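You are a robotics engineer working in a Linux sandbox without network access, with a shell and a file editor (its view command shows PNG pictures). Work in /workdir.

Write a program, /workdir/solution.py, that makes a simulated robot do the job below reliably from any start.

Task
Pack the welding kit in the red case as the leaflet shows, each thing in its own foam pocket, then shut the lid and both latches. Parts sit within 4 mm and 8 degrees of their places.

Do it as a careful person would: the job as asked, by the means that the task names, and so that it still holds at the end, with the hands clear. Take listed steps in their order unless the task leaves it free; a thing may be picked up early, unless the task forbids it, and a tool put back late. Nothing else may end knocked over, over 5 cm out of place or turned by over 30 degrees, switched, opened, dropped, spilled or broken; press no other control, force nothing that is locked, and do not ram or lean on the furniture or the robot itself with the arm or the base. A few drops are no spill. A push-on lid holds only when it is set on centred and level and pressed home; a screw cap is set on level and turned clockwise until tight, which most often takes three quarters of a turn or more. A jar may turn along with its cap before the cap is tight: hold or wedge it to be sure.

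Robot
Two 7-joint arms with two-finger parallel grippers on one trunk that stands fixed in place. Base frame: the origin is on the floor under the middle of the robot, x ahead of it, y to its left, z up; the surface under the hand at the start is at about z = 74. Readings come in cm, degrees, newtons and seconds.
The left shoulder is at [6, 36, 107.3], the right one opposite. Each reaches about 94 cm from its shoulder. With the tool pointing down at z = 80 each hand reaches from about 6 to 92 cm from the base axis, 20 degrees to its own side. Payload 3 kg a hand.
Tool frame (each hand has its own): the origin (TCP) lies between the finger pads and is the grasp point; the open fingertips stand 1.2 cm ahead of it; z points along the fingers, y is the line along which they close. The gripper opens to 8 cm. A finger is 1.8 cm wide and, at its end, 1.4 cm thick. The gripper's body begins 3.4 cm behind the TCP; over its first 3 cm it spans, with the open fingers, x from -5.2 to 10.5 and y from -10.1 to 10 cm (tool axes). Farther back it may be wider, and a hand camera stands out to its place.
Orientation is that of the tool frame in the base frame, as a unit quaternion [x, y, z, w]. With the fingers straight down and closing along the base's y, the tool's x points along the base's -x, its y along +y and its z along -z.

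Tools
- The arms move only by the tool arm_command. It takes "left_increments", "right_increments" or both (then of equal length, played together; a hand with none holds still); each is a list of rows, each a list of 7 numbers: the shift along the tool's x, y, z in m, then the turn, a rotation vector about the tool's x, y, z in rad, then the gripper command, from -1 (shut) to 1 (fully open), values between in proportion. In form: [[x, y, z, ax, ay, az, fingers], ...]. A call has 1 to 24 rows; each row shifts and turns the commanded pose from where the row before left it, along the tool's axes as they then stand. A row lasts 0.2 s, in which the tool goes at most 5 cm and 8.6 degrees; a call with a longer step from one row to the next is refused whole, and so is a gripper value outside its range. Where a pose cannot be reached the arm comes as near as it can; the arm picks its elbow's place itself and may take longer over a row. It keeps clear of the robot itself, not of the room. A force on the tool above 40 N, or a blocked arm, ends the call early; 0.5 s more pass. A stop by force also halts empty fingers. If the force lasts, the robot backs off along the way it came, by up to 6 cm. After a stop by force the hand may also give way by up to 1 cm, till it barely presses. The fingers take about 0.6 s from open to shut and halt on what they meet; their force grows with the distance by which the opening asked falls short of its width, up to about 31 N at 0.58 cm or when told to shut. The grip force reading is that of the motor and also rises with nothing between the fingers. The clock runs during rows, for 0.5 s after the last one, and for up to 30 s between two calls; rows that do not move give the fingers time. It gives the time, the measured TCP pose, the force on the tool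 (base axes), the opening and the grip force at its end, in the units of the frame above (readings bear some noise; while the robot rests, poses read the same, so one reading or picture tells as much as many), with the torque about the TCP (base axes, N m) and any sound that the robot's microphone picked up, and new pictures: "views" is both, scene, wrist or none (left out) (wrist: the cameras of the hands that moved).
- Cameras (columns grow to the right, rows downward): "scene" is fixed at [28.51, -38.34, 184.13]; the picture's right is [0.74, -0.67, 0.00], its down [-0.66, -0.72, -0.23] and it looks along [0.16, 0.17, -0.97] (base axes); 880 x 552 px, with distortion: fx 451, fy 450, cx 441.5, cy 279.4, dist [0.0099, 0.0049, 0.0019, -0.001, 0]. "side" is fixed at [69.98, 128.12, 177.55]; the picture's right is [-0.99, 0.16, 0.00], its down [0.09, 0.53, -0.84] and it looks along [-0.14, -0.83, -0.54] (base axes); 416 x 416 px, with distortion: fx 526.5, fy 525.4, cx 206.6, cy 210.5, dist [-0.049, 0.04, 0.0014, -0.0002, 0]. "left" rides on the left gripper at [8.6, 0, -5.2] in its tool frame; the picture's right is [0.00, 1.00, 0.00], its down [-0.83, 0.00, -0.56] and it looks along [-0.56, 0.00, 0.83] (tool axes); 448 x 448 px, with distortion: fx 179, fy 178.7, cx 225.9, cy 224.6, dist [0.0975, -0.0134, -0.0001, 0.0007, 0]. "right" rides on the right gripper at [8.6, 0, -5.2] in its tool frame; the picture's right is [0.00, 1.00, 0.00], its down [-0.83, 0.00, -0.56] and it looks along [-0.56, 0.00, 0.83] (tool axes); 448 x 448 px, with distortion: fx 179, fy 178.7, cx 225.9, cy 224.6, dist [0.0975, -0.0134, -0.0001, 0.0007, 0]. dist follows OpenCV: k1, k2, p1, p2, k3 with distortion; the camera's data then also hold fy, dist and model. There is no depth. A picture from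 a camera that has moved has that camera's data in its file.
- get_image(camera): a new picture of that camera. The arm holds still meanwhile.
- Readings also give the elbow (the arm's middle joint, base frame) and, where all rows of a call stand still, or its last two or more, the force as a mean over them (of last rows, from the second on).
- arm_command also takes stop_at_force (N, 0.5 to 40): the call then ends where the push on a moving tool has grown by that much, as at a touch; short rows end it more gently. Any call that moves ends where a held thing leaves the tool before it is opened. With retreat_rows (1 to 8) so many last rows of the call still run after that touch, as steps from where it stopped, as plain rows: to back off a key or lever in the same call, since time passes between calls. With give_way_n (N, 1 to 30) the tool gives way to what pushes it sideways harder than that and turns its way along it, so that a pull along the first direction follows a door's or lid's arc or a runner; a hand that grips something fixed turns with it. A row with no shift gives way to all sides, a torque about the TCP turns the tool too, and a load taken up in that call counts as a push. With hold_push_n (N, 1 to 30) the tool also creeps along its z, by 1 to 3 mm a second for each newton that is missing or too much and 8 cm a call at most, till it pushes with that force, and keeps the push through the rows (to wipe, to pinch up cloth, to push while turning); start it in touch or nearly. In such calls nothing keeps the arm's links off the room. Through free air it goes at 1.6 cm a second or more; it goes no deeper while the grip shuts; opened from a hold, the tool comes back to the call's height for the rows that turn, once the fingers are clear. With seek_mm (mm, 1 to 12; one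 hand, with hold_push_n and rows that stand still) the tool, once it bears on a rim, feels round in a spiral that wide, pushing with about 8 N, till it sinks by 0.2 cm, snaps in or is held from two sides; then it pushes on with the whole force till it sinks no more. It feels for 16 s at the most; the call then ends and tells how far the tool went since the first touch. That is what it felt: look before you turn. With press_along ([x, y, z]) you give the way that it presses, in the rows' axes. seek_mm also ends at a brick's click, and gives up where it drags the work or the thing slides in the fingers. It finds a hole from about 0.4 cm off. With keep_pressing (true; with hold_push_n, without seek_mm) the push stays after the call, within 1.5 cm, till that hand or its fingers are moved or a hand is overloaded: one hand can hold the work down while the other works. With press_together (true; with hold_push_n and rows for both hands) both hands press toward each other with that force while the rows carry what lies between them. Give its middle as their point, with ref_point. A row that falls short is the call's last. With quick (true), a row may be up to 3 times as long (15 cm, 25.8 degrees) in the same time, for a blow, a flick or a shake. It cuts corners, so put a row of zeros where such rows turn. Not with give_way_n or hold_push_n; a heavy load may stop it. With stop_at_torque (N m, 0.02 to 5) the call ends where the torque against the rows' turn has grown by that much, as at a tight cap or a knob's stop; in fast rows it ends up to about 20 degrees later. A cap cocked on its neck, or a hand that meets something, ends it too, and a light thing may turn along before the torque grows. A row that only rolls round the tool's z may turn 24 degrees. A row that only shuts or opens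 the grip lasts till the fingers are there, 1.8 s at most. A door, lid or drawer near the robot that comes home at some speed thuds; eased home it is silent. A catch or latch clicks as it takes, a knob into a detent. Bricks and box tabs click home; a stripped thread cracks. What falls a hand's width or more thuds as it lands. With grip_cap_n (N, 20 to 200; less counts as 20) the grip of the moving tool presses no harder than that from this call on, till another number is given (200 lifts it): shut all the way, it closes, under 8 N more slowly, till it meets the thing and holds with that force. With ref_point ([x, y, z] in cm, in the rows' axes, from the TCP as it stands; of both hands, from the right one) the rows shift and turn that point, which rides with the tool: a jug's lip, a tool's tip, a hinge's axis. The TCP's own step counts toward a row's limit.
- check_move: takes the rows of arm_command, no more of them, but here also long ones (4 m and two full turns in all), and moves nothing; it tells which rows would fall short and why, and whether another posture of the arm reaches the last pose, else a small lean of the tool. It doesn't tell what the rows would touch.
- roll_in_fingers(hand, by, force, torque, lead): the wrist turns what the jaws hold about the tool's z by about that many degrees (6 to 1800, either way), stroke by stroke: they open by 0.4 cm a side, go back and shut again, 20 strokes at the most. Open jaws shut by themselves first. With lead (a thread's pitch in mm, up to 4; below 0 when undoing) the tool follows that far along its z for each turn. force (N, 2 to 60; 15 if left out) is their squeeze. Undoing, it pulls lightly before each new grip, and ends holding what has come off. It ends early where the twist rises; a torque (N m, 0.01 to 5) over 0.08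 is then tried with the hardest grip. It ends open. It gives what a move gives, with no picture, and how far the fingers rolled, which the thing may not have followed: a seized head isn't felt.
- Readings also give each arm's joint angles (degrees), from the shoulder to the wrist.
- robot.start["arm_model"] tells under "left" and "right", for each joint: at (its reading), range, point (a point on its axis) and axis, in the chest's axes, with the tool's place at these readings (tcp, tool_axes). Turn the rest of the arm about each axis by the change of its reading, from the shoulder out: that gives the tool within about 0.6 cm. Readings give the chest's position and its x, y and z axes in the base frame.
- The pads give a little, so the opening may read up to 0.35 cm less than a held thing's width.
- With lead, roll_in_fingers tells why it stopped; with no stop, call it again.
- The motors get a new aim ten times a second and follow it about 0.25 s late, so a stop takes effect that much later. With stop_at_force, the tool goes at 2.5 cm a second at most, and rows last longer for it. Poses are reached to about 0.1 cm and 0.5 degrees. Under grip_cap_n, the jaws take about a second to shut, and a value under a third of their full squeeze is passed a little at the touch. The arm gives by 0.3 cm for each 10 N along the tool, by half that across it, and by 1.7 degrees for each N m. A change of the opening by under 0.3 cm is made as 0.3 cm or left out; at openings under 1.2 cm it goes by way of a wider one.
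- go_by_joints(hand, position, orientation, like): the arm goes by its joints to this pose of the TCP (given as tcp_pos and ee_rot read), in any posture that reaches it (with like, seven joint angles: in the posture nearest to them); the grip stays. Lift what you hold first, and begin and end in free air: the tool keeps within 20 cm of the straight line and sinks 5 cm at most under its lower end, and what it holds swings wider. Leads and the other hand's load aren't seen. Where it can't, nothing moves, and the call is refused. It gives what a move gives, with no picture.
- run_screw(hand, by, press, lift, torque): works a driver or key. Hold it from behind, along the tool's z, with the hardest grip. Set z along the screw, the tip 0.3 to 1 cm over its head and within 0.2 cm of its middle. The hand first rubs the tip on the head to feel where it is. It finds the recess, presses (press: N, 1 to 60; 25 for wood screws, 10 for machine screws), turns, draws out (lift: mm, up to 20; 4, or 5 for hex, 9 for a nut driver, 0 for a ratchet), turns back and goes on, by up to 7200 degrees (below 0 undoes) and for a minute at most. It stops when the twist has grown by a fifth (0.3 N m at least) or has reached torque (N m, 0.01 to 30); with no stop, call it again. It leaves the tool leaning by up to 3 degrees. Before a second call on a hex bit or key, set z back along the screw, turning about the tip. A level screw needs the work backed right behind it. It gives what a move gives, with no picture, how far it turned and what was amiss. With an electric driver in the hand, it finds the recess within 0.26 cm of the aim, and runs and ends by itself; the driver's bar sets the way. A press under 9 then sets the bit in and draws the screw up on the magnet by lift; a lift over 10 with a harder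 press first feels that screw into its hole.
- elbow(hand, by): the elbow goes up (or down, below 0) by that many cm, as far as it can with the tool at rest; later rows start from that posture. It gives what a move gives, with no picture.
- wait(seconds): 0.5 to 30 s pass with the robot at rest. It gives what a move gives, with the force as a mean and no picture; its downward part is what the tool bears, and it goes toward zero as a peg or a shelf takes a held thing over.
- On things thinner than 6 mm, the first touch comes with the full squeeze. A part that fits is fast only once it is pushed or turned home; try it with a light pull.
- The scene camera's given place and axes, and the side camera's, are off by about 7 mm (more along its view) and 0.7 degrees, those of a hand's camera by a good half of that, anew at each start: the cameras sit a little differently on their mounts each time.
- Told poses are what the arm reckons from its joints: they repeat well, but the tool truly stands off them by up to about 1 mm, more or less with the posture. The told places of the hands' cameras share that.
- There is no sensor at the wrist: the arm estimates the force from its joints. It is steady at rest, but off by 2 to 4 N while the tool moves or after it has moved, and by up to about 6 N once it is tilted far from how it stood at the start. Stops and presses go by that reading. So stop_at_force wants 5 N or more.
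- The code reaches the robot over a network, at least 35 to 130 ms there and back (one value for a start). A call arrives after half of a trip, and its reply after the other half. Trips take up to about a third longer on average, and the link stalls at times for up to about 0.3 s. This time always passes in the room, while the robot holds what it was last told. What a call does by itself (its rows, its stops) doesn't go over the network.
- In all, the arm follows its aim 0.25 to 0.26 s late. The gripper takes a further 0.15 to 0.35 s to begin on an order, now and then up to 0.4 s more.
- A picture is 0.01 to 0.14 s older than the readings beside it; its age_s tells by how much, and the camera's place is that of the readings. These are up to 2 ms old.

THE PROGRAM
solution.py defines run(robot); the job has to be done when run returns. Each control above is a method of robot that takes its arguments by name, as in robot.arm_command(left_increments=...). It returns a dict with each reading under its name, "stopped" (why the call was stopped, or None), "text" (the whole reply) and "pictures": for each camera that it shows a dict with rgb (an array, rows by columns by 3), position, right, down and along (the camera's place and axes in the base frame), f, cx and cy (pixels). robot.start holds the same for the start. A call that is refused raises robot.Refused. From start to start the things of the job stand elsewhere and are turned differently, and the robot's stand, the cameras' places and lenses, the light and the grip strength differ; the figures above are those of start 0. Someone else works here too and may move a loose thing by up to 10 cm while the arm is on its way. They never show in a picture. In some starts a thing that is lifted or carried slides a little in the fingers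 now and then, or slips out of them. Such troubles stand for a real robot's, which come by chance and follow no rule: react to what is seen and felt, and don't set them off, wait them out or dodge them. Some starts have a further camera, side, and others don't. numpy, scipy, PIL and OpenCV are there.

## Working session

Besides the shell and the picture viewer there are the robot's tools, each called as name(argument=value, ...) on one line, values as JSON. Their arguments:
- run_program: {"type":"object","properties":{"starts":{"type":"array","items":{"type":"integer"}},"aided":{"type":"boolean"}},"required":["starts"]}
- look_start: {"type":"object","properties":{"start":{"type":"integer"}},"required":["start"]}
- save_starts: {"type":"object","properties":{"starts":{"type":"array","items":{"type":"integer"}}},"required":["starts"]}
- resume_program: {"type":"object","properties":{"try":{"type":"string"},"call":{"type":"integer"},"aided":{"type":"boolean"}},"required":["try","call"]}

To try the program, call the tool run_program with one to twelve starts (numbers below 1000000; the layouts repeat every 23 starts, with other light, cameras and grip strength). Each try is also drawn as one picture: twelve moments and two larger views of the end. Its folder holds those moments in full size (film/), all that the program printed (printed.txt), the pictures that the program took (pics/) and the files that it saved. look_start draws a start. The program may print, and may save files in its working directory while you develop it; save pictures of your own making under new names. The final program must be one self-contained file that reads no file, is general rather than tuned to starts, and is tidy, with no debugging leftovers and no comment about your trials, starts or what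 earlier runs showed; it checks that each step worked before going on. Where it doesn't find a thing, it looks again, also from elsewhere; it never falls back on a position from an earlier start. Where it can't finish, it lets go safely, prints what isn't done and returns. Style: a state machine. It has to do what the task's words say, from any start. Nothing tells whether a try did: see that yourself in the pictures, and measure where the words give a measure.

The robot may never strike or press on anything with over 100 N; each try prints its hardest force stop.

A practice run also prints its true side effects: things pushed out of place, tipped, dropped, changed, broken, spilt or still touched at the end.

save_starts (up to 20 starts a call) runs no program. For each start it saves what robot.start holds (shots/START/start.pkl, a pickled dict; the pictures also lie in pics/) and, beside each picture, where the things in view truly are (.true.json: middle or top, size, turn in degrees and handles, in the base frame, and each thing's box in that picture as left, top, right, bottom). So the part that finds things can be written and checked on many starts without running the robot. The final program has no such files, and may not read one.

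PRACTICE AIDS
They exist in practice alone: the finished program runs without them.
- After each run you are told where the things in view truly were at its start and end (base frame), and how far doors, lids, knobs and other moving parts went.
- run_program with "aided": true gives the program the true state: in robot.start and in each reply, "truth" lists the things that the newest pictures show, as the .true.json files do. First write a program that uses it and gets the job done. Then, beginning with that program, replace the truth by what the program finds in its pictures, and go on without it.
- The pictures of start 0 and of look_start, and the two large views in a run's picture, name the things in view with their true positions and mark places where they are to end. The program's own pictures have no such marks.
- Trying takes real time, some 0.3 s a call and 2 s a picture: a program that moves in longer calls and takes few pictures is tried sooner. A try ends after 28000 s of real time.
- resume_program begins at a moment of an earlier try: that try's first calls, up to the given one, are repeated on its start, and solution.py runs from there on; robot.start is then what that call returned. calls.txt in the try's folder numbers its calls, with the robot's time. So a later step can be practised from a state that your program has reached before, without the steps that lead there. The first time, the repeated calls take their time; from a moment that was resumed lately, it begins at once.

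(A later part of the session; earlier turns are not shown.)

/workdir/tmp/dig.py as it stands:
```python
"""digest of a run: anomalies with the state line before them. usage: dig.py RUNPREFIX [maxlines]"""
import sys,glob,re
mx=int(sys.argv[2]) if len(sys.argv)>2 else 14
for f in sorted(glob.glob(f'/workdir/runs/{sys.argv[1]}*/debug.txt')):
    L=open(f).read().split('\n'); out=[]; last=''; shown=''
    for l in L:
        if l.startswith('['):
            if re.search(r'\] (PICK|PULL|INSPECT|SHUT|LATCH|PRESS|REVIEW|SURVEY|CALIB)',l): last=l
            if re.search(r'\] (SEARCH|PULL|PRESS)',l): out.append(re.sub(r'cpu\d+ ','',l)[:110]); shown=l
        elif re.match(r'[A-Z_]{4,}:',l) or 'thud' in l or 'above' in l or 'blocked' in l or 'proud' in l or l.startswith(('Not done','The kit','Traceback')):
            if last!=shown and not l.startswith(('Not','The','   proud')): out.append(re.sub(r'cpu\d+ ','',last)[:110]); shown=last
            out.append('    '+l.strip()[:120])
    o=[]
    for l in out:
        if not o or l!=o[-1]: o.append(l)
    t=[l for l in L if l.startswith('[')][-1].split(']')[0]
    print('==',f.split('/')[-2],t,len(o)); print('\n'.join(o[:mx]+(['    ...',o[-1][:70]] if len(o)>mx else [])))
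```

```bash
cd /workdir; ls; ls runs 2>/dev/null | tail -15; python tmp/dig.py 026 | head -150
```

```text
build.sh
debug.txt
dev
pics
runs
shots
solution.py
src
start0
tmp
025_start4
025_start6
025_start9
026_start24
026_start25
026_start27
026_start29
026_start31
026_start32
026_start34
026_start39
026_start40
026_start41
026_start44
026_start45
== 026_start24 [1459s cpu323 call669 10
[372s call165] PICK small cup die [-17.3  24.1] left yaw0 slant0 skew0 open4.4 lid105.0 direct 
    INSERT: the small cup die has slipped out of the fingers
[807s call383] PICK coupler [-8.3 27.6] left yaw0 slant0 skew0 open4.1 lid105.0 direct 
    INSERT: the coupler has slipped out of the fingers
[1206s call565] PICK bolt [-12.    9.8] left yaw-90 slant34 skew93 open1.9 lid105.0  
    PICK: the left arm did not get through (stopped in row 16 (left hand): the force on the tool changed by as much as was a
[1308s call598] PICK bolt [-12.1   9.8] right yaw-92 slant14 skew94 open2.5 lid105.0  
    SET_DOWN: the bolt has slipped out of the fingers
    RECOVER: the foam does not show where it was
    Not done: pack the bolt, pack the tape measure, pack the marker, pack the stand foot, pack the stand foot, pack the key,
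== 026_start25 [1516s cpu161 call752 7
[967s call493] PICK stand foot [-10.4  29.6] right yaw-60 slant0 skew0 open3.2 lid105.0 direct 
    INSERT: the stand foot has slipped out of the fingers
[1399s call703] PRESS 
    proud -0.09999999999999432
[1431s call716] PRESS 
    proud -0.020004099999766822
    The kit is packed, the lid shut and both latches closed.
== 026_start27 [1762s cpu199 call848 9
[355s call161] PICK medium cup die [ 5.1 36.6] left yaw0 slant0 skew0 open5.0 lid105.0 direct 
    INSERT: the medium cup die has slipped out of the fingers
[719s call340] PICK coupler [-17.3  28.8] left yaw0 slant0 skew0 open4.1 lid105.0 direct 
    INSERT: the coupler has slipped out of the fingers
[933s call442] PICK bolt [ 2.8 22. ] left yaw-60 slant0 skew0 open2.5 lid105.0 direct 
    INSERT: the bolt has slipped out of the fingers
[1668s call809] PRESS 
    proud 0.0799959000002275
    The kit is packed, the lid shut and both latches closed.
== 026_start29 [1974s cpu515 call772 22
[888s call427] PICK bolt [-12.   12.2] left yaw1 slant8 skew88 open2.0 lid105.0  
    PICK: the left arm did not get through (stopped in row 15 (left hand): the force on the tool changed by as much as was a
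[1001s call464] PICK bolt [-12.    9.7] left yaw-97 slant41 skew114 open2.5 lid105.0  
    PICK: the left arm did not get through (stopped in row 18 (left hand): the force on the tool changed by as much as was a
[1101s call495] PICK bolt [-11.9  12.2] right yaw0 slant8 skew90 open2.0 lid105.0  
    PICK: the right arm did not get through (stopped in row 15 (right hand): the force on the tool passed its limit at 40 N 
[1211s call532] PICK bolt [-12.   12.2] left yaw1 slant28 skew85 open2.0 lid105.0  
    PICK: the fingers closed to 0.0 cm on the bolt
[1332s call568] PICK bolt [-11.9  12.2] left yaw0 slant8 skew90 open2.1 lid105.0  
    PICK: the left arm did not get through (stopped in row 15 (left hand): the force on the tool changed by as much as was a
[1437s call600] PICK bolt [-11.9  12.2] right yaw-0 slant22 skew90 open2.0 lid105.0  
    PICK: the right arm did not get through (stopped in row 15 (right hand): the force on the tool changed by as much as was
[1553s call638] PICK bolt [-12.   12.2] left yaw2 slant29 skew85 open2.0 lid105.0  
    PICK: the fingers closed to 0.0 cm on the bolt
    ...
    Not done: pack the bolt, pack the tape measure, pack the marker, p
== 026_start31 [1704s cpu212 call869 9
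[433s call206] PICK large cup die [-6.5 25.7] left yaw0 slant0 skew0 open5.8 lid105.0 direct 
    PICK: the large cup die has slipped out of the fingers
[1079s call549] PICK stand foot [12.2 31.9] right yaw0 slant0 skew0 open3.2 lid105.0 direct 
    INSERT: the stand foot has slipped out of the fingers
[1589s call819] PRESS 
    proud -0.010000000000005116
[1619s call832] PRESS 
    proud 0.06999590000022238
    The kit is packed, the lid shut and both latches closed.
== 026_start32 [1886s cpu317 call920 9
[582s call307] PICK coupler [-16.7  45.6] right yaw-0 slant22 skew0 open4.1 lid105.0 direct 
    INSERT: the coupler has slipped out of the fingers
[972s call501] PICK bolt [ 9.2 41.2] left yaw-0 slant0 skew0 open2.5 lid105.0 direct 
    INSERT: the bolt has slipped out of the fingers
[1149s call588] PICK tape measure [ -7.  -34.5] right yaw-123 slant8 skew0 open6.1 lid105.0 direct 
    INSERT: the tape measure has slipped out of the fingers
[1611s call796] PICK key [  5.9 -30. ] right yaw136 slant0 skew0 open2.8 lid105.0 direct 
    INSERT: the key has slipped out of the fingers
    The kit is packed, the lid shut and both latches closed.
== 026_start34 [1626s cpu174 call810 5
[582s call281] PICK large nose die [13.8 35.6] left yaw-0 slant0 skew0 open4.3 lid105.0 direct 
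    INSERT: the large nose die has slipped out of the fingers
[845s call410] PICK bolt [-20.1  24.9] right yaw-0 slant0 skew0 open2.5 lid105.0 direct 
    INSERT: the bolt has slipped out of the fingers
    The kit is packed, the lid shut and both latches closed.
== 026_start39 [1833s cpu209 call956 9
[704s call356] PICK bolt [18.  40.6] left yaw45 slant0 skew0 open2.5 lid105.0 direct 
    INSERT: the bolt has slipped out of the fingers
[1350s call696] PICK stand foot [22.  31.8] left yaw-83 slant0 skew0 open3.2 lid105.0 direct 
    INSERT: the stand foot does not go in
[1533s call809] PRESS 
    proud 0.6999999999999886
[1751s call919] PRESS 
    proud 0.08999590000023261
    The kit is packed, the lid shut and both latches closed.
== 026_start40 [2152s cpu317 call1051 11
[418s call199] PICK small cup die [ 3.  37.4] left yaw0 slant0 skew0 open4.4 lid105.0 direct 
    INSERT: the small cup die has slipped out of the fingers
[671s call327] PICK medium nose die [-16.6  45.2] left yaw0 slant22 skew0 open3.6 lid105.0 direct 
    INSERT: the medium nose die has slipped out of the fingers
[885s call435] PICK coupler [11.2 38.9] left yaw0 slant0 skew0 open4.1 lid105.0 direct 
    INSERT: the coupler has slipped out of the fingers
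[1132s call558] PICK bolt [17.9 45. ] left yaw-90 slant8 skew0 open2.5 lid105.0 direct 
    INSERT: the bolt has slipped out of the fingers
[1463s call702] PICK bolt [26.7 31.3] left yaw-45 slant8 skew0 open2.5 lid105.0 direct 
    INSERT: the bolt has slipped out of the fingers
    The kit is packed, the lid shut and both latches closed.
== 026_start41 [1958s cpu275 call974 15
[322s call165] PICK large cup die [-2.9 29.9] left yaw0 slant0 skew0 open5.8 lid105.0 direct 
    PICK: the large cup die has slipped out of the fingers
[409s call202] PICK large cup die [-2.8 29.9] left yaw35 slant0 skew0 open5.8 lid105.0 direct 
    INSERT: the large cup die has slipped out of the fingers
[575s call278] PICK small nose die [-18.9   3.7] right yaw0 slant8 skew0 open3.0 lid105.0 direct 
    INSERT: the small nose die has slipped out of the fingers
[751s call369] PICK large nose die [14.4 24.7] left yaw-45 slant8 skew0 open4.3 lid105.0 direct 
    INSERT: the large nose die has slipped out of the fingers
[1407s call695] PICK marker [ 18.4 -34.4] right yaw164 slant8 skew0 open2.7 lid105.0 direct 
    INSERT: the marker has slipped out of the fingers
[1841s call923] PRESS 
    proud -0.01999999999999602
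[1874s call936] PRESS 
    proud 0.0799959000002275
    ...
    The kit is packed, the lid shut and both latches closed.
== 026_start44 [1413s cpu129 call726 9
[1026s call526] PICK stand foot [24.3 30.4] left yaw-27 slant22 skew0 open3.2 lid105.0 direct 
    PICK: the left arm did not get through (stopped in row 12 (left hand): the force on the tool changed by as much as was a
[1066s call548] PICK stand foot [24.4 30.4] left yaw-26 slant22 skew0 open3.2 lid105.0 direct 
    PICK: the left arm did not get through (stopped in row 11 (left hand): the force on the tool changed by as much as was a
[1105s call568] PICK stand foot [24.3 30.4] left yaw-26 slant22 skew0 open3.2 lid105.0 direct 
    PICK: the left arm did not get through (stopped in row 11 (left hand): the force on the tool changed by as much as was a
[1316s call687] PRESS 
    proud -0.01999999999999602
    The kit is packed, the lid shut and both latches closed.
== 026_start45 [1836s cpu228 call889 9
[770s call375] PICK coupler [ 0.8 28.2] left yaw-0 slant0 skew0 open4.1 lid105.0 direct 
    INSERT: the coupler has slipped out of the fingers
[1274s call619] PICK marker [ 12. -32.] right yaw-0 slant0 skew0 open2.7 lid105.0 direct 
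    INSERT: the marker has slipped out of the fingers
[1351s call654] PICK marker [ -3.4 -10.6] right yaw0 slant0 skew0 open2.7 lid105.0  
    SET_DOWN: the marker has slipped out of the fingers
[1755s call853] PRESS 
    proud 0.13999670000023912
    The kit is packed, the lid shut and both latches closed.
```

```bash
cd /workdir; wc -l src/*.py dev/*.py
```

```text
   261 src/a_geometry.py
   273 src/b_models.py
   308 src/c_vision.py
   228 src/d_arm.py
   221 src/e_scene.py
   601 src/f_plan.py
   548 src/g_job.py
    67 dev/debug.py
    26 dev/drop.py
    16 dev/e1.py
    42 dev/e2.py
    20 dev/e3.py
    17 dev/e4.py
    19 dev/e5.py
   128 dev/j1.py
    31 dev/j2.py
    51 dev/k1.py
    26 dev/k2.py
    36 dev/k3.py
    12 dev/k4.py
    22 dev/k5.py
    28 dev/k6.py
    26 dev/k7.py
    46 dev/k8.py
    40 dev/xlib.py
  3093 total
```

```bash
cd /workdir; cat src/g_job.py
```

```text
# ---------------------------------------------------------------------------- the job

class State(Enum):
    FIND_CASE = auto()
    CALIBRATE = auto()
    SURVEY = auto()
    CHOOSE = auto()
    SEARCH = auto()
    TRACE = auto()
    INSPECT = auto()
    PULL = auto()
    PICK = auto()
    SET_DOWN = auto()
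    INSERT = auto()
    CHECK = auto()
    PRESS = auto()
    REVIEW = auto()
    SHUT = auto()
    LATCH = auto()
    RECOVER = auto()
    FINISH = auto()


class Job:
    """The state machine. Each state is the method of its name, which gives the next state."""

    BENCH_POINTS = [(-17, -34), (-2, -33), (14, -33), (29, -35), (-18, -14), (-18, 6),
                    (-17, 27), (-16, 45), (-1, 46), (0, 28), (14, 28), (16, 43), (31, 37)]
    POINTS_BEHIND_LID = [(24, -16), (24, 0), (24, 16)]
    PECKS = [(0, 0, 0), *0.1 * circle(6), *0.2 * circle(8)]
    PATIENCE = {State.CHOOSE: 40, State.SEARCH: 6, State.TRACE: 12, State.RECOVER: 10, State.PRESS: 6, State.SHUT: 4, State.LATCH: 7}

    def __init__(self, robot):
        self.robot = robot
        self.arms = [Arm(robot, "right"), Arm(robot, "left")]
        self.scene = self.planner = None
        self.hold = self.plan = None
        self.doubtful = None
        self.lost = None
        self.unlatched = list(LATCHES)
        self.resume = State.FIND_CASE
        self.visits = Counter()
        self.most_packed = 0

    def run(self):
        state = State.FIND_CASE
        while state is not State.FINISH and self.visits[state] < self.PATIENCE.get(state, 30):
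            note(self, state)
            self.visits[state] += 1
            try:
                state = getattr(self, state.name.lower())()
            except (Setback, self.robot.Refused) as setback:
                print(f"{state.name}: {setback}")
                state = State.RECOVER
        self.finish()

    @property
    def pocket(self):
        return self.scene.empty_pockets()[0]

    # Moves and looks that several states share

    def go(self, arm, goal):
        """Takes an arm to a pose by a clear way. The other one is parked unless it holds the lid."""
        other = self.planner.other(arm)
        if not (self.hold and self.hold.arm is other):
            self.park(other)
        for pose, angles in self.planner.route(arm, goal):
            arm.swing(pose, angles)

    def park(self, arm):
        if apart(arm.aim, arm.parking)[0] > 1:
            for pose, angles in self.planner.route(arm, arm.parking):
                arm.swing(pose, angles)

    def free_arms(self):
        return [arm for arm in self.arms if not arm.load and not (self.hold and self.hold.arm is arm)]

    def look_at(self, arms, target, far, **wishes):
        arm, pose = self.planner.viewpoint(arms, target, far, self.hold, **wishes)
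        self.go(arm, pose)
        if arm.opening < FULL_OPENING:
            arm.grip(FULL_OPENING)
        return arm.look()

    def scan(self, points, far=21, **wishes):
        """Looks at as many of these points of the bench as can be seen, for the things that are missing."""
        views = []
        for point in points:
            try:
                views.append(self.look_at(self.free_arms(), carry(self.scene.bench, (*point, -FOAM_HEIGHT)),
                                          far, **wishes))
            except NoWay as reason:
                note(self, "no look", point, reason)
        self.scene.detect(views)

    def scan_behind_lid(self, kinds, far=20, oblique=15):
        for hold in filter(None, self.planner.holds(self.hold)):
            if any(self.scene.missing(kind) for kind in kinds):
                self.set_lid(hold)
                self.scan(self.POINTS_BEHIND_LID, far, oblique=oblique)

    def update_case(self, view, solids=()):
        scene = self.scene
        ways = [scene.fit_case] * bool(scene.empty_pockets()) + [scene.fit_full_case] * bool(scene.packed)
        for way, reaches in itertools.product(ways, ((3, 2, 1.5, 1.5), (9, 6, 4, 3, 2, 1.5))):
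            found = way([view], reaches, solids=solids)
            note(self, "case", found, self.scene.case)
            if found.agreement > (0.6 if way == scene.fit_case else 0.45) and found.count > 35:
                scene.case = found.pose
                return
        raise Setback("the foam does not show where it was")

    def take_lid(self, hold):
        """Pinches a latch of the lid by its edges."""
        arm, scene = hold.arm, self.scene
        if scene.lid == LID_OPEN:
            self.update_case(self.look_at([arm], carry(scene.case, (-3, hold.latch / 2, 0)), 18))
        else:
            self.park(arm)
        pinch = hold.pose(scene.case, scene.lid, scene.folds[hold.latch])
        arm.grip(5.5)
        self.go(arm, pinch @ shift(z=-4))
        arm.move(pinch, stop_at_force=10)
        arm.grip(0, 20)
        self.hold = hold
        self.swing_lid(scene.lid)

    def swing_lid(self, angle):
        hold, scene = self.hold, self.scene
        stages = hold.swing(scene.lid, angle, scene.folds[hold.latch])
        poses = [hold.pose(scene.case, *stage) for stage in stages]
        hold.arm.travel(*poses, step=1.5)
        scene.lid, scene.folds[hold.latch] = stages[nearest(poses, hold.arm.pose)]
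        hold.arm.check_arrival()
        if not hold.firm:
            raise Setback("the latch is not between the fingers")

    def leave_lid(self):
        """Lets go of the latch. On the open lid, its flap is then stood up again."""
        hold, scene, self.hold = self.hold, self.scene, None
        hold.arm.grip(5.5)
        hold.arm.move(hold.arm.aim @ shift(z=-5))
        if scene.lid == LID_OPEN:
            hold.arm.grip(0)
            hold.arm.move(*hold.unfolding(scene.case), step=0.7, stop_at_force=12)
            scene.folds[hold.latch] = hold.UPRIGHT

    def set_lid(self, hold):
        """Has the lid held low in the given way, or stand open."""
        if not self.hold and self.scene.lid < LID_OPEN:
            self.take_lid(self.planner.shutting_hold())
        if self.hold and self.hold != hold:
            self.park(self.planner.other(self.hold.arm))
            self.swing_lid(LID_OPEN - 1)
            self.scene.lid = LID_OPEN
            self.leave_lid()
        if hold and not self.hold:
            self.take_lid(hold)
            self.swing_lid(hold.low)

    def look_round(self, arms, target, stations):
        """Looks at a point from as many of these stations (distance, yaw, obliqueness) as can be taken."""
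        views = []
        for far, yaw, oblique in stations:
            with suppress(NoWay, self.robot.Refused):
                views.append(self.look_at(arms, target, far, facing=tool((0, 0, 0), yaw), oblique=oblique))
        return views

    def lose(self, part):
        """Forgets a part that is not as it was thought to be, so that it is traced."""
        self.scene.forget(part)
        self.lost = part
        return State.CHOOSE

    def approach(self):
        """Brings the fingers over the chosen part and fits it once more. Tells whether it is still there."""
        arm, part = self.plan.arm, self.plan.part
        arm.grip(self.plan.opening)
        self.go(arm, self.plan.grasp.way(part.pose)[2])
        views, part.views = [view for view in part.views if view.arm is arm], ()
        if part.fallen:
            return True
        views.append(arm.look())
        found = self.scene.fit_part(views, part, (4, 2.5, 1.5, 1.5))
        note(self, "hover", found, part.pose, part.kind)
        last = self.scene.fit_part(views[-1:], Part(part.kind, found.pose), (1.5,), part)
        note(self, "last", last, found.pose, part.kind)
        if last.count > 15 and last.agreement < 0.35 or apart(found.pose, part.pose)[0] > 0.6:
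            return False
        part.pose = found.pose
        return True

    def fit_load(self, arm, view, doubt, reaches=(5, 3, 2, 1.5)):
        """Fits the frame of the load in the tool's. The doubt's axes are level, with y across the fingers."""
        axes = spin(z=heading(arm.pose @ spin(z=90)) - 90)
        found = fit([view], arm.load.kind.edges, arm.pose @ arm.load.pose, doubt, reaches, axes=axes)
        note(self, "load", found, arm.pose @ arm.load.pose, arm.load.kind, axes)
        return replace(found, pose=inverse(arm.pose) @ found.pose)

    def has_slid(self, arm, view):
        """Notices whether the load has slid in the fingers, and how it sits now."""
        load = arm.load
        now = self.fit_load(arm, view, (0.01,) * 6, (1.5,))
        if now.agreement < load.agreement - 0.15:
            slid = self.fit_load(arm, view, (0.1, 0.02, 0.4, 0.2, 6, 1), (16, 10, 6, 3, 2, 1.5))
            if slid.agreement > now.agreement + 0.15:
                load.pose, load.agreement = slid.pose, slid.agreement
                return True
        return False

    def sits_well(self, pocket, views):
        """Whether the views show a packed part down in its pocket."""
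        seat = self.scene.case @ self.scene.packed[pocket]
        found = self.scene.fit_packed(views, pocket)
        note(self, "check", found, seat, pocket.kind)
        return found.agreement > 0.55 and found.pose[2, 3] - seat[2, 3] < 0.25 and slant(found.pose) < 4

    # The states

    def find_case(self):
        for arm in self.arms:
            arm.move(shift(z=max(0.0, 122 - arm.aim[2, 3])) @ arm.aim, arm.parking, step=4)
        arm = self.arms[0]
        for at in ((40, -18, 120), (48, -28, 122), (36, -5, 118)):
            arm.move(tool(at) @ spin(y=10), step=4)
            view = arm.look()
            scene = Scene(spot_case(view))
            found = scene.fit_case([view], (5, 4, 3, 2, 1.5))
            note(self, "spot", found, scene.case)
            if found.agreement > 0.6:
                self.scene = Scene(level(found.pose, FOAM_TOP))
                self.planner = Planner(self.scene, self.arms)
                arm.make_way(found.pose[1, 3])
                return State.CALIBRATE
        raise Setback("the case is not in sight")

    def calibrate(self):
        """Learns from the foam's pockets how each hand's camera sits on its mount."""
        self.resume = State.CALIBRATE
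        for arm, y in zip(self.arms, (-4, 3)):
            views = []
            for station in ((30, 0, 10), (21, 80, 10), (16, 0, 34), (15, 0, 0), (20, -80, 10), (15, -80, 34)):
                views += self.look_round([arm], carry(self.scene.case, (-3, y, 0)), [station])
                found = self.scene.fit_case(views, (8, 6, 4, 3, 2, 1.5), arm)
                self.scene.case = found.pose
            note(self, "calibrate", found, self.scene.case)
            if len(views) < 4 or found.agreement < 0.7:
                raise Setback(f"the {arm.side} camera's pictures do not agree")
        self.scene.bench = level(self.scene.case, FOAM_TOP)
        return State.SURVEY

    def survey(self):
        self.resume = State.SURVEY
        self.set_lid(None)
        self.scan(self.BENCH_POINTS)
        self.resume = State.CHOOSE
        self.scan_behind_lid(KIT)
        return State.CHOOSE

    def choose(self):
        """Plans how to get a part for the leaflet's next pocket, if need be by first moving a neighbour away."""
        scene, planner = self.scene, self.planner
        if self.lost:
            return State.TRACE
        if not scene.empty_pockets():
            return State.REVIEW
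        kind = self.pocket.kind
        parts = sorted((part for part in scene.loose if part.kind is kind), key=lambda part: (
            not part.views, not part.staged, scene.behind_lid(part)))
        first = [part for part in scene.loose if part.fallen] + [part for part in parts if not part.fallen]
        plans = itertools.chain((planner.pick(part, self.pocket, self.hold) for part in first),
                                (planner.clear_up(part, self.hold) for part in parts if not scene.missing(kind)))
        self.plan = self.hold and planner.fetch(self.hold) or next(filter(None, plans), None)
        if self.plan:
            self.set_lid(self.plan.hold)
            if not self.plan.part.views:
                return State.INSPECT
            return State.PICK if self.plan.pull is None else State.PULL
        if scene.missing(kind):
            return State.SEARCH
        scene.loose.remove(parts[0])
        self.lost = parts[0]
        raise Setback(f"the {kind.name} cannot be reached")

    def search(self):
        """Looks for the next part behind the lid and all over the bench."""
        scene, kind, turn = self.scene, self.pocket.kind, self.visits[State.SEARCH]
        if turn % 3 == 0:
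            scene.mistakes.clear()
        if self.hold:
            self.scan_behind_lid([kind], 16, 10 * (turn % 4))
        if scene.missing(kind):
            self.set_lid(None)
            self.scan(self.BENCH_POINTS + self.planner.chance.uniform(-4, 4, 2), 18, oblique=10 * (turn % 3))
            self.scan_behind_lid([kind], 16, 10 * (turn % 4))
        return State.CHOOSE

    def trace(self):
        """Looks all round the place where a part went missing. It may have been moved, or lie in any way."""
        scene, kind, place = self.scene, self.lost.kind, self.lost.middle * (1, 1, 0) + (0, 0, BENCH_HEIGHT + 3)
        views = self.look_round(self.free_arms(), place, ((22, 0, 0), (17, 0, 34), (17, 90, 30), (17, 180, 30), (17, -90, 30)))
        if kind is WELDER or not (self.lost.staged or self.lost.fallen):
            scene.detect(views)
        best, best_views = Fit(self.lost.pose), views
        for guess in scene.suspects(views, kind, place) if len(views) > 1 and scene.missing(kind) > 0 else ():
            middle, far = carry(guess.pose, kind.middle), 10 + 0.8 * kind.radius
            near = views[1:] + self.look_round([views[-1].arm], middle, ((far, -40, 10), (far, 50, 30), (far, 170, 30)))
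            found = max(scene.find_tumbled(near, kind, middle, 1.5) + [scene.fit_tumbled(near, kind, guess.pose)], key=Fit.merit)
            note(self, "guess", guess, frame(place), kind)
            note(self, "traced", found, frame(place), kind)
            if found.merit() > best.merit():
                best, best_views = found, near
            if best.agreement > 0.5 and best.count > 200:
                break
        if best.agreement > 0.44 and best.count > 100:
            scene.take_in(Part(kind, scene.settle(best_views, kind, best.pose), best_views))
        self.lost = None
        return State.CHOOSE

    def inspect(self):
        """Looks at the chosen part from near by, to see that it is there and is what it seemed."""
        arm, part, views = self.plan.arm, self.plan.part, []
        for oblique in () if part.fallen else (0, 30):
            views.append(self.look_at([arm], carry(part.pose, (*part.kind.grips[0].at[:2], part.kind.height / 2)),
                                      10 + 0.8 * part.kind.radius, facing=part.pose @ self.plan.grasp.before,
                                      oblique=oblique))
            kind, found = self.scene.identify(views[-1], part)
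            note(self, "inspect", found, part.pose, kind)
            if found.agreement > 0.45:
                break
        else:
            return self.lose(part)
        same = kind is part.kind and apart(found.pose, part.pose)[0] < 0.3
        self.scene.confirm(part, kind, found.pose, views[-1:])
        return State.PICK if same and self.plan.direct else State.CHOOSE

    def pull(self):
        """Draws a part out of a tight place by pressing on it."""
        arm, part = self.plan.arm, self.plan.part
        if not self.approach():
            return State.INSPECT
        at, lifted, hover = self.plan.grasp.way(part.pose)
        arm.move(hover, lifted, step=0.5, stop_at_force=8)
        arm.move(at, step=0.1)
        arm.travel(shift(*self.plan.pull) @ at, step=0.3, stop_at_force=15)
        part.pose = shift(*(arm.pose - at)[:2, 3]) @ part.pose
        arm.move(*self.plan.grasp.way(part.pose)[1:], step=0.5)
        return State.CHOOSE

    def pick(self):
        arm, part, grasp = self.plan.arm, self.plan.part, self.plan.grasp
        if not self.approach():
            return State.INSPECT
        at, lifted, hover = grasp.way(part.pose)
        arm.move(hover, lifted, at, step=0.5, stop_at_force=8)
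        in_tool = inverse(arm.pose) @ at @ inverse(grasp.after)
        arm.grip(0)
        if not grasp.width - 0.45 < arm.width < grasp.span + 0.25:
            closed = arm.width
            arm.grip(self.plan.opening)
            arm.move(lifted, hover, step=1)
            raise Setback(f"the fingers closed to {closed} cm on the {part.kind.name}")
        self.scene.loose.remove(part)
        arm.load = Load(part.kind, shift(y=-(in_tool @ grasp.after)[1, 3]) @ in_tool, arm.width)
        turn = 0.1 if not part.kind.repeat else 2 if grasp.plain else 8
        found = self.fit_load(arm, arm.look(), (0.02 if grasp.plain else 0.3, 0.1, 0.05, 0.3, 0.1, turn))
        arm.load.pose, arm.load.agreement = found.pose, found.agreement
        arm.move(lifted, hover, step=1)
        return State.INSERT if self.plan.direct else State.SET_DOWN

    def set_down(self):
        """Puts the part on a free spot of the bench, from which it can be packed."""
        arm = self.plan.arm
        load = arm.load
        spot = self.planner.resting_place(arm, load, arm.pose, self.hold)
        if spot is None and self.hold:
            self.set_lid(None)
            spot = self.planner.resting_place(arm, load, arm.pose)
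        if spot is None:
            spot = self.planner.any_place(arm)
        at, lifted, hover = held(load).way(spot)
        self.go(arm, hover)
        if self.has_slid(arm, arm.look()):
            return State.SET_DOWN
        if not arm.travel(lifted, step=0.4, stop_at_force=8):
            arm.travel(shift(z=-0.2) @ at, step=0.05, stop_at_force=5)
        note(self, "set", arm, at)
        part = Part(load.kind, load.kind.settled(spot), staged=True)
        self.scene.loose.append(part)
        arm.release(0.8)
        arm.move(shift(z=0.5) @ arm.aim, hover, step=1)
        return self.lose(part) if part.fallen else State.CHOOSE

    def insert(self):
        """Lowers the part into its pocket. If it meets the foam, it looks again and then feels round."""
        arm, scene, pocket = self.plan.arm, self.scene, self.pocket
        load, depth = arm.load, pocket.kind.depth
        cost, seat = self.planner.insertions(arm, [held(load)], pocket, 0)[0]
        if np.isinf(cost):
            return State.SET_DOWN
        low, high = seat[2, 3], depth + Planner.PLACE_HOVER

        def over(height, aside=(0, 0, 0)):
            return shift(*aside[:2], height - low) @ scene.case @ pocket.pose @ seat @ inverse(load.pose)

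        self.go(arm, over(high))
        for pecks in (self.PECKS[:1], self.PECKS):
            view = arm.look()
            if self.has_slid(arm, view):
                return State.INSERT
            self.update_case(view, moved(arm.pose @ load.pose, load.kind.solids))
            arm.move(over(high), over(depth + 0.4), step=1, stop_at_force=10)
            for aside in pecks:
                arm.move(over(depth + 0.25, aside), step=0.3)
                stopped = arm.travel(over(low or -0.2, aside), step=0.08, stop_at_force=6)
                note(self, "down", arm, over(0), stopped, low)
                if arm.pose[2, 3] - over(0)[2, 3] < max(low + 0.12, depth - 0.5):
                    arm.release(Planner.RELEASE)
                    scene.packed[pocket] = pocket.pose @ spin(z=heading(seat))
                    self.doubtful = pocket
                    arm.move(shift(z=high - low) @ arm.aim, step=1)
                    return State.CHECK
                arm.move(over(depth + 0.25, aside), step=0.3)
            arm.move(over(high), step=1)
        print(f"INSERT: the {pocket.kind.name} does not go in")
        return State.SET_DOWN

    def check(self):
        pocket, arm = self.doubtful, self.plan.arm
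        if not (self.sits_well(pocket, [arm.look()]) or self.sits_well(pocket, [self.look_at(
                [arm], carry(self.scene.case @ pocket.pose, (0, 0, 2)), 11 + 0.8 * pocket.kind.radius, oblique=20)])):
            return State.PRESS
        return self.accept()

    def accept(self):
        self.doubtful = None
        if len(self.scene.packed) > self.most_packed:
            self.most_packed = len(self.scene.packed)
            self.visits.clear()
            self.planner.whim = 0.0
        return State.CHOOSE

    def press(self):
        """Presses a doubtful part down and feels how high it stands. If that is wrong, it is to be packed anew."""
        scene, pocket = self.scene, self.doubtful
        if pocket.kind is WELDER:
            return self.accept()
        arm, on_top, opening = self.planner.touch(pocket)
        arm.grip(opening)
        self.go(arm, shift(z=4) @ on_top)
        arm.travel(shift(z=2) @ on_top, step=0.5, stop_at_force=6)
        arm.travel(shift(z=-0.6) @ on_top, step=0.08, stop_at_force=8)
        proud = arm.pose[2, 3] - on_top[2, 3]
        note(self, "proud", proud)
        arm.move(shift(z=4) @ on_top, step=1)
        if -0.4 < proud < 0.3:
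            return self.accept()
        self.lost, self.doubtful = Part(pocket.kind, scene.case @ scene.packed.pop(pocket), staged=True), None
        return State.CHOOSE

    def review(self):
        """Makes sure that everything is still in its pocket."""
        self.set_lid(None)
        views = [self.look_at(self.arms, carry(self.scene.case, (-1, y, 0)), 19, oblique=10) for y in (11, 0, -11)]
        self.update_case(views[1])
        for pocket in POCKETS:
            if not self.sits_well(pocket, views) and pocket not in self.visits:
                self.visits[pocket] += 1
                self.doubtful = pocket
                return State.PRESS
        return State.SHUT

    def shut(self):
        hold, scene = self.planner.shutting_hold(), self.scene
        self.take_lid(hold)
        self.swing_lid(6)
        hold.arm.travel(hold.pose(scene.case, 1.5), step=0.15, stop_at_force=8)
        gap = hold.arm.pose[2, 3] - hold.pose(scene.case, 2)[2, 3]
        note(self, "gap", gap)
        if gap > 1.0:
            raise Setback("the lid does not go all the way down")
        scene.lid = 0
        self.resume = State.LATCH
        self.leave_lid()
        return State.LATCH

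    def latch(self):
        """Folds a latch down with the shut fingertips until it clicks."""
        self.unlatched.reverse()
        arm, arc = self.planner.latch_push(self.unlatched[-1])
        arm.grip(0)
        self.go(arm, arc[0])
        arm.sounds = ""
        if not arm.travel(*arc, step=0.4, stop_at_force=20):
            further = 0.2 if "click" in arm.sounds else 0.5 + 0.15 * self.visits[State.LATCH]
            arm.travel(shift(*self.scene.case[:3, 0] * further) @ arc[-1], step=0.1, stop_at_force=10)
        clicked = "click" in arm.sounds
        arm.move(*arc[nearest(arc, arm.aim)::-1], step=1)
        if clicked:
            self.unlatched.pop()
        return State.LATCH if self.unlatched else State.FINISH

    def recover(self):
        """Takes stock of what the hands hold, backs them off, and looks again at the case and its lid."""
        if not self.planner:
            return self.resume
        scene = self.scene
        self.planner.whim += 1.0
        for arm in self.arms:
            if arm.load and not arm.holds_load:
                self.lost, arm.load = Part(arm.load.kind, arm.pose @ arm.load.pose, staged=True), None
            if not (self.hold and self.hold.arm is arm):
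                arm.travel(self.planner.retreat(arm), step=0.5, stop_at_force=10)
        if self.hold and not self.hold.firm:
            self.leave_lid()
        elif self.hold and abs(scene.lid - self.hold.low) > 1:
            self.park(self.planner.other(self.hold.arm))
            self.swing_lid(self.hold.low or 20)
        if any(arm.load for arm in self.arms):
            return State.SET_DOWN
        if not self.hold and self.resume is State.CHOOSE:
            view = self.look_at(self.arms, carry(scene.case, (-2, 0, 0)), 28, oblique=15)
            scene.lid = 0 if scene.shows_lid_shut(view) else LID_OPEN
            if scene.lid:
                self.update_case(view)
        return State.PRESS if self.doubtful else self.resume

    def finish(self):
        """Lets go of whatever is held, takes the hands away and says what is not done."""
        steps = [lambda: any(arm.load for arm in self.arms) and self.set_down(),
                 lambda: [arm.lay_down() for arm in self.arms if arm.load],
                 lambda: self.hold and self.set_lid(None),
                 lambda: self.hold and self.leave_lid()]
        for step in steps + [lambda arm=arm: self.park(arm) for arm in self.arms if self.planner]:
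            try:
                step()
            except (Setback, self.robot.Refused) as setback:
                print(f"FINISH: {setback}")
        undone = [f"pack the {pocket.kind.name}" for pocket in (self.scene.empty_pockets() if self.scene else POCKETS)]
        undone += ["shut the lid"] * (self.resume is not State.LATCH) + ["close a latch"] * len(self.unlatched)
        print("Not done: " + ", ".join(undone) if undone else "The kit is packed, the lid shut and both latches closed.")


def run(robot):
    Job(robot).run()
```

```bash
cd /workdir; ls runs/026_start24; awk '/\[11[0-9][0-9]s/,0' runs/026_start24/debug.txt | cut -c1-260 | head -60
```

```text
calls.txt
debug.txt
film
film.png
log.pkl
pics
printed.txt
solution.py
[1102s cpu144 call525] INSERT 
   #115 load 0.66 n52 d[-0.   -0.01 -0.  ] r[0. 0. 0.]
   #115 case 0.99 n303 d[ 0.01 -0.02  0.  ] r[-0.   0.1  0. ] z76.19 t0
      call530 arm_command [] stopped in row 7 (right hand): the force on the tool changed by as much as was asked; the commanded pose now lies on the row's line, as far along as the tool got
   down d[-0.07  0.02  1.64] r[-0.  -0.1  0.3] F[0.6 1.1 0.4] w1.15 q[  3.  26.  -1. 131.   4.  24.  59.] (True, np.float64(0.0))
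   #116 load 0.68 n52 d[-0.   -0.01  0.  ] r[ 0.  0. -0.]
   #116 case 1.00 n303 d[ 0.03  0.04 -0.01] r[ 0. -0. -0.] z76.18 t0
      call537 arm_command [] stopped in row 2 (right hand): the force on the tool changed by as much as was asked; the commanded pose now lies on the row's line, as far along as the tool got
   down d[ 0.02 -0.02  0.05] r[ 0.1  0.4 -0.2] F[0.7 1.1 1.1] w1.15 q[  3.  28.  -1. 130.   4.  24.  58.] (True, np.float64(0.0))
[1127s cpu144 call539] CHECK 
   #117 check 0.88 n64 d[ 0.01 -0.02 -0.06] r[ 1.3 -0.6 -0. ] z74.52 t1
[1128s cpu144 call540] CHOOSE 
[1128s cpu145 call540] INSPECT bolt [-21.7  12. ] right yaw0 slant0 skew0 open2.5 lid105.0 direct 
   #118 inspect 0.30 n67 d[-0.38 -0.44 -0.  ] r[ 0.  0. -0.] z74.00 t0
   #119 inspect 0.12 n75 d[-0.45 -0.89  0.  ] r[-0. -0. -0.] z74.00 t0
[1137s cpu145 call545] CHOOSE 
[1137s cpu145 call545] TRACE 
   #127 guess 0.58 n579 d[ 9.7   0.26 -0.27] r[95.3 13.7 -8.1] z76.73 t96
   #127 traced 0.55 n831 d[ 9.77 -2.17 -0.37] r[-90.3   2.3   2.9] z76.63 t90
[1206s cpu271 call565] CHOOSE woodenblo(-10,39,0) tapemeasu(-11,-24,-82) standfoot(9,44,13) key(19,-33,66) marker(4,-24,-100) standfoot(26,-9,107) bolt(-12,10)
[1206s cpu275 call565] PICK bolt [-12.    9.8] left yaw-90 slant34 skew93 open1.9 lid105.0  
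      call568 arm_command [] stopped in row 16 (left hand): the force on the tool changed by as much as was asked; the commanded pose now lies on the row's line, as far along as the tool got
PICK: the left arm did not get through (stopped in row 16 (left hand): the force on the tool changed by as much as was asked; the commanded pose now lies on the row's line, as far along as the tool got)
[1230s cpu275 call568] RECOVER 
   #128 case 0.99 n418 d[-0.02 -0.04 -0.05] r[ 0.  -0.1 -0.1] z76.13 t0
[1245s cpu275 call576] CHOOSE woodenblo(-10,39,0) tapemeasu(-11,-24,-82) standfoot(9,44,13) key(19,-33,66) marker(4,-24,-100) standfoot(26,-9,107) bolt(-12,10)
[1245s cpu278 call576] INSPECT bolt [-12.    9.8] left yaw-90 slant34 skew93 open1.9 lid105.0  
[1245s cpu278 call576] CHOOSE 
[1245s cpu278 call576] TRACE 
   #136 guess 0.46 n958 d[0.06 0.92 1.36] r[102.6   3.9  -9.7] z78.36 t102
   #136 traced 0.54 n675 d[-0.12 -1.63 -0.09] r[-103.2   -3.1   -8.9] z76.91 t103
[1308s cpu310 call598] CHOOSE woodenblo(-10,39,0) tapemeasu(-11,-24,-82) standfoot(9,44,13) key(19,-33,66) marker(4,-24,-100) standfoot(26,-9,107) bolt(-12,10)
[1308s cpu314 call598] PICK bolt [-12.1   9.8] right yaw-92 slant14 skew94 open2.5 lid105.0  
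   #137 load 0.30 n31 d[0.11 0.23 0.02] r[ 0. -0. -0.]
[1347s cpu314 call609] SET_DOWN 
   DROPPED bolt [-15.22  19.62   5.23]
SET_DOWN: the bolt has slipped out of the fingers
[1358s cpu315 call615] RECOVER 
   #138 case 0.09 n418 d[ 0.18 -0.1   0.07] r[-0.  -0.  -0.9] z76.19 t0
   #138 case 0.12 n418 d[-0.09 -0.53  0.04] r[-0.  -0.  -1.9] z76.17 t0
   #138 case 0.18 n819 d[-0.08  0.01  0.05] r[-0.  -0.  -0.6] z76.18 t0
   #138 case 0.15 n818 d[-0.13  0.25  0.05] r[-0.  -0.   0.3] z76.18 t0
RECOVER: the foam does not show where it was
[1376s cpu316 call624] RECOVER 
   #139 case 0.09 n418 d[ 0.26 -0.16  0.09] r[-0.  -0.  -2.2] z76.22 t0
   #139 case 0.09 n418 d[ 0.23 -0.42  0.03] r[-0.  -0.  -3.6] z76.16 t0
   #139 case 0.16 n819 d[-0.14  0.08  0.05] r[-0.  -0.  -0.5] z76.18 t0
   #139 case 0.16 n818 d[-0.14  0.09  0.05] r[-0.  -0.  -0.5] z76.18 t0
RECOVER: the foam does not show where it was
[1393s cpu317 call633] RECOVER 
   #140 case 0.06 n414 d[0.1  0.06 0.05] r[-0.  -0.   0.4] z76.17 t0
   #140 case 0.10 n398 d[ 0.26 -0.61 -0.  ] r[-0.  -0.  -5.2] z76.13 t0
   #140 case 0.14 n833 d[-0.12 -0.03  0.05] r[-0.  -0.  -0.7] z76.18 t0
   #140 case 0.15 n807 d[-0.21  0.16  0.05] r[-0. -0. -0.] z76.18 t0
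RECOVER: the foam does not show where it was
[1401s cpu318 call638] RECOVER 
   #141 case 0.10 n416 d[ 0.22 -0.24  0.04] r[-0.  -0.  -1.8] z76.17 t0
   #141 case 0.11 n410 d[ 0.23 -0.52  0.05] r[-0.  -0.  -4.2] z76.17 t0
   #141 case 0.13 n740 d[-0.1   0.    0.05] r[-0.  -0.  -0.1] z76.18 t0
   #141 case 0.13 n740 d[-0.22 -0.    0.05] r[-0.  -0.  -0.4] z76.18 t0
```

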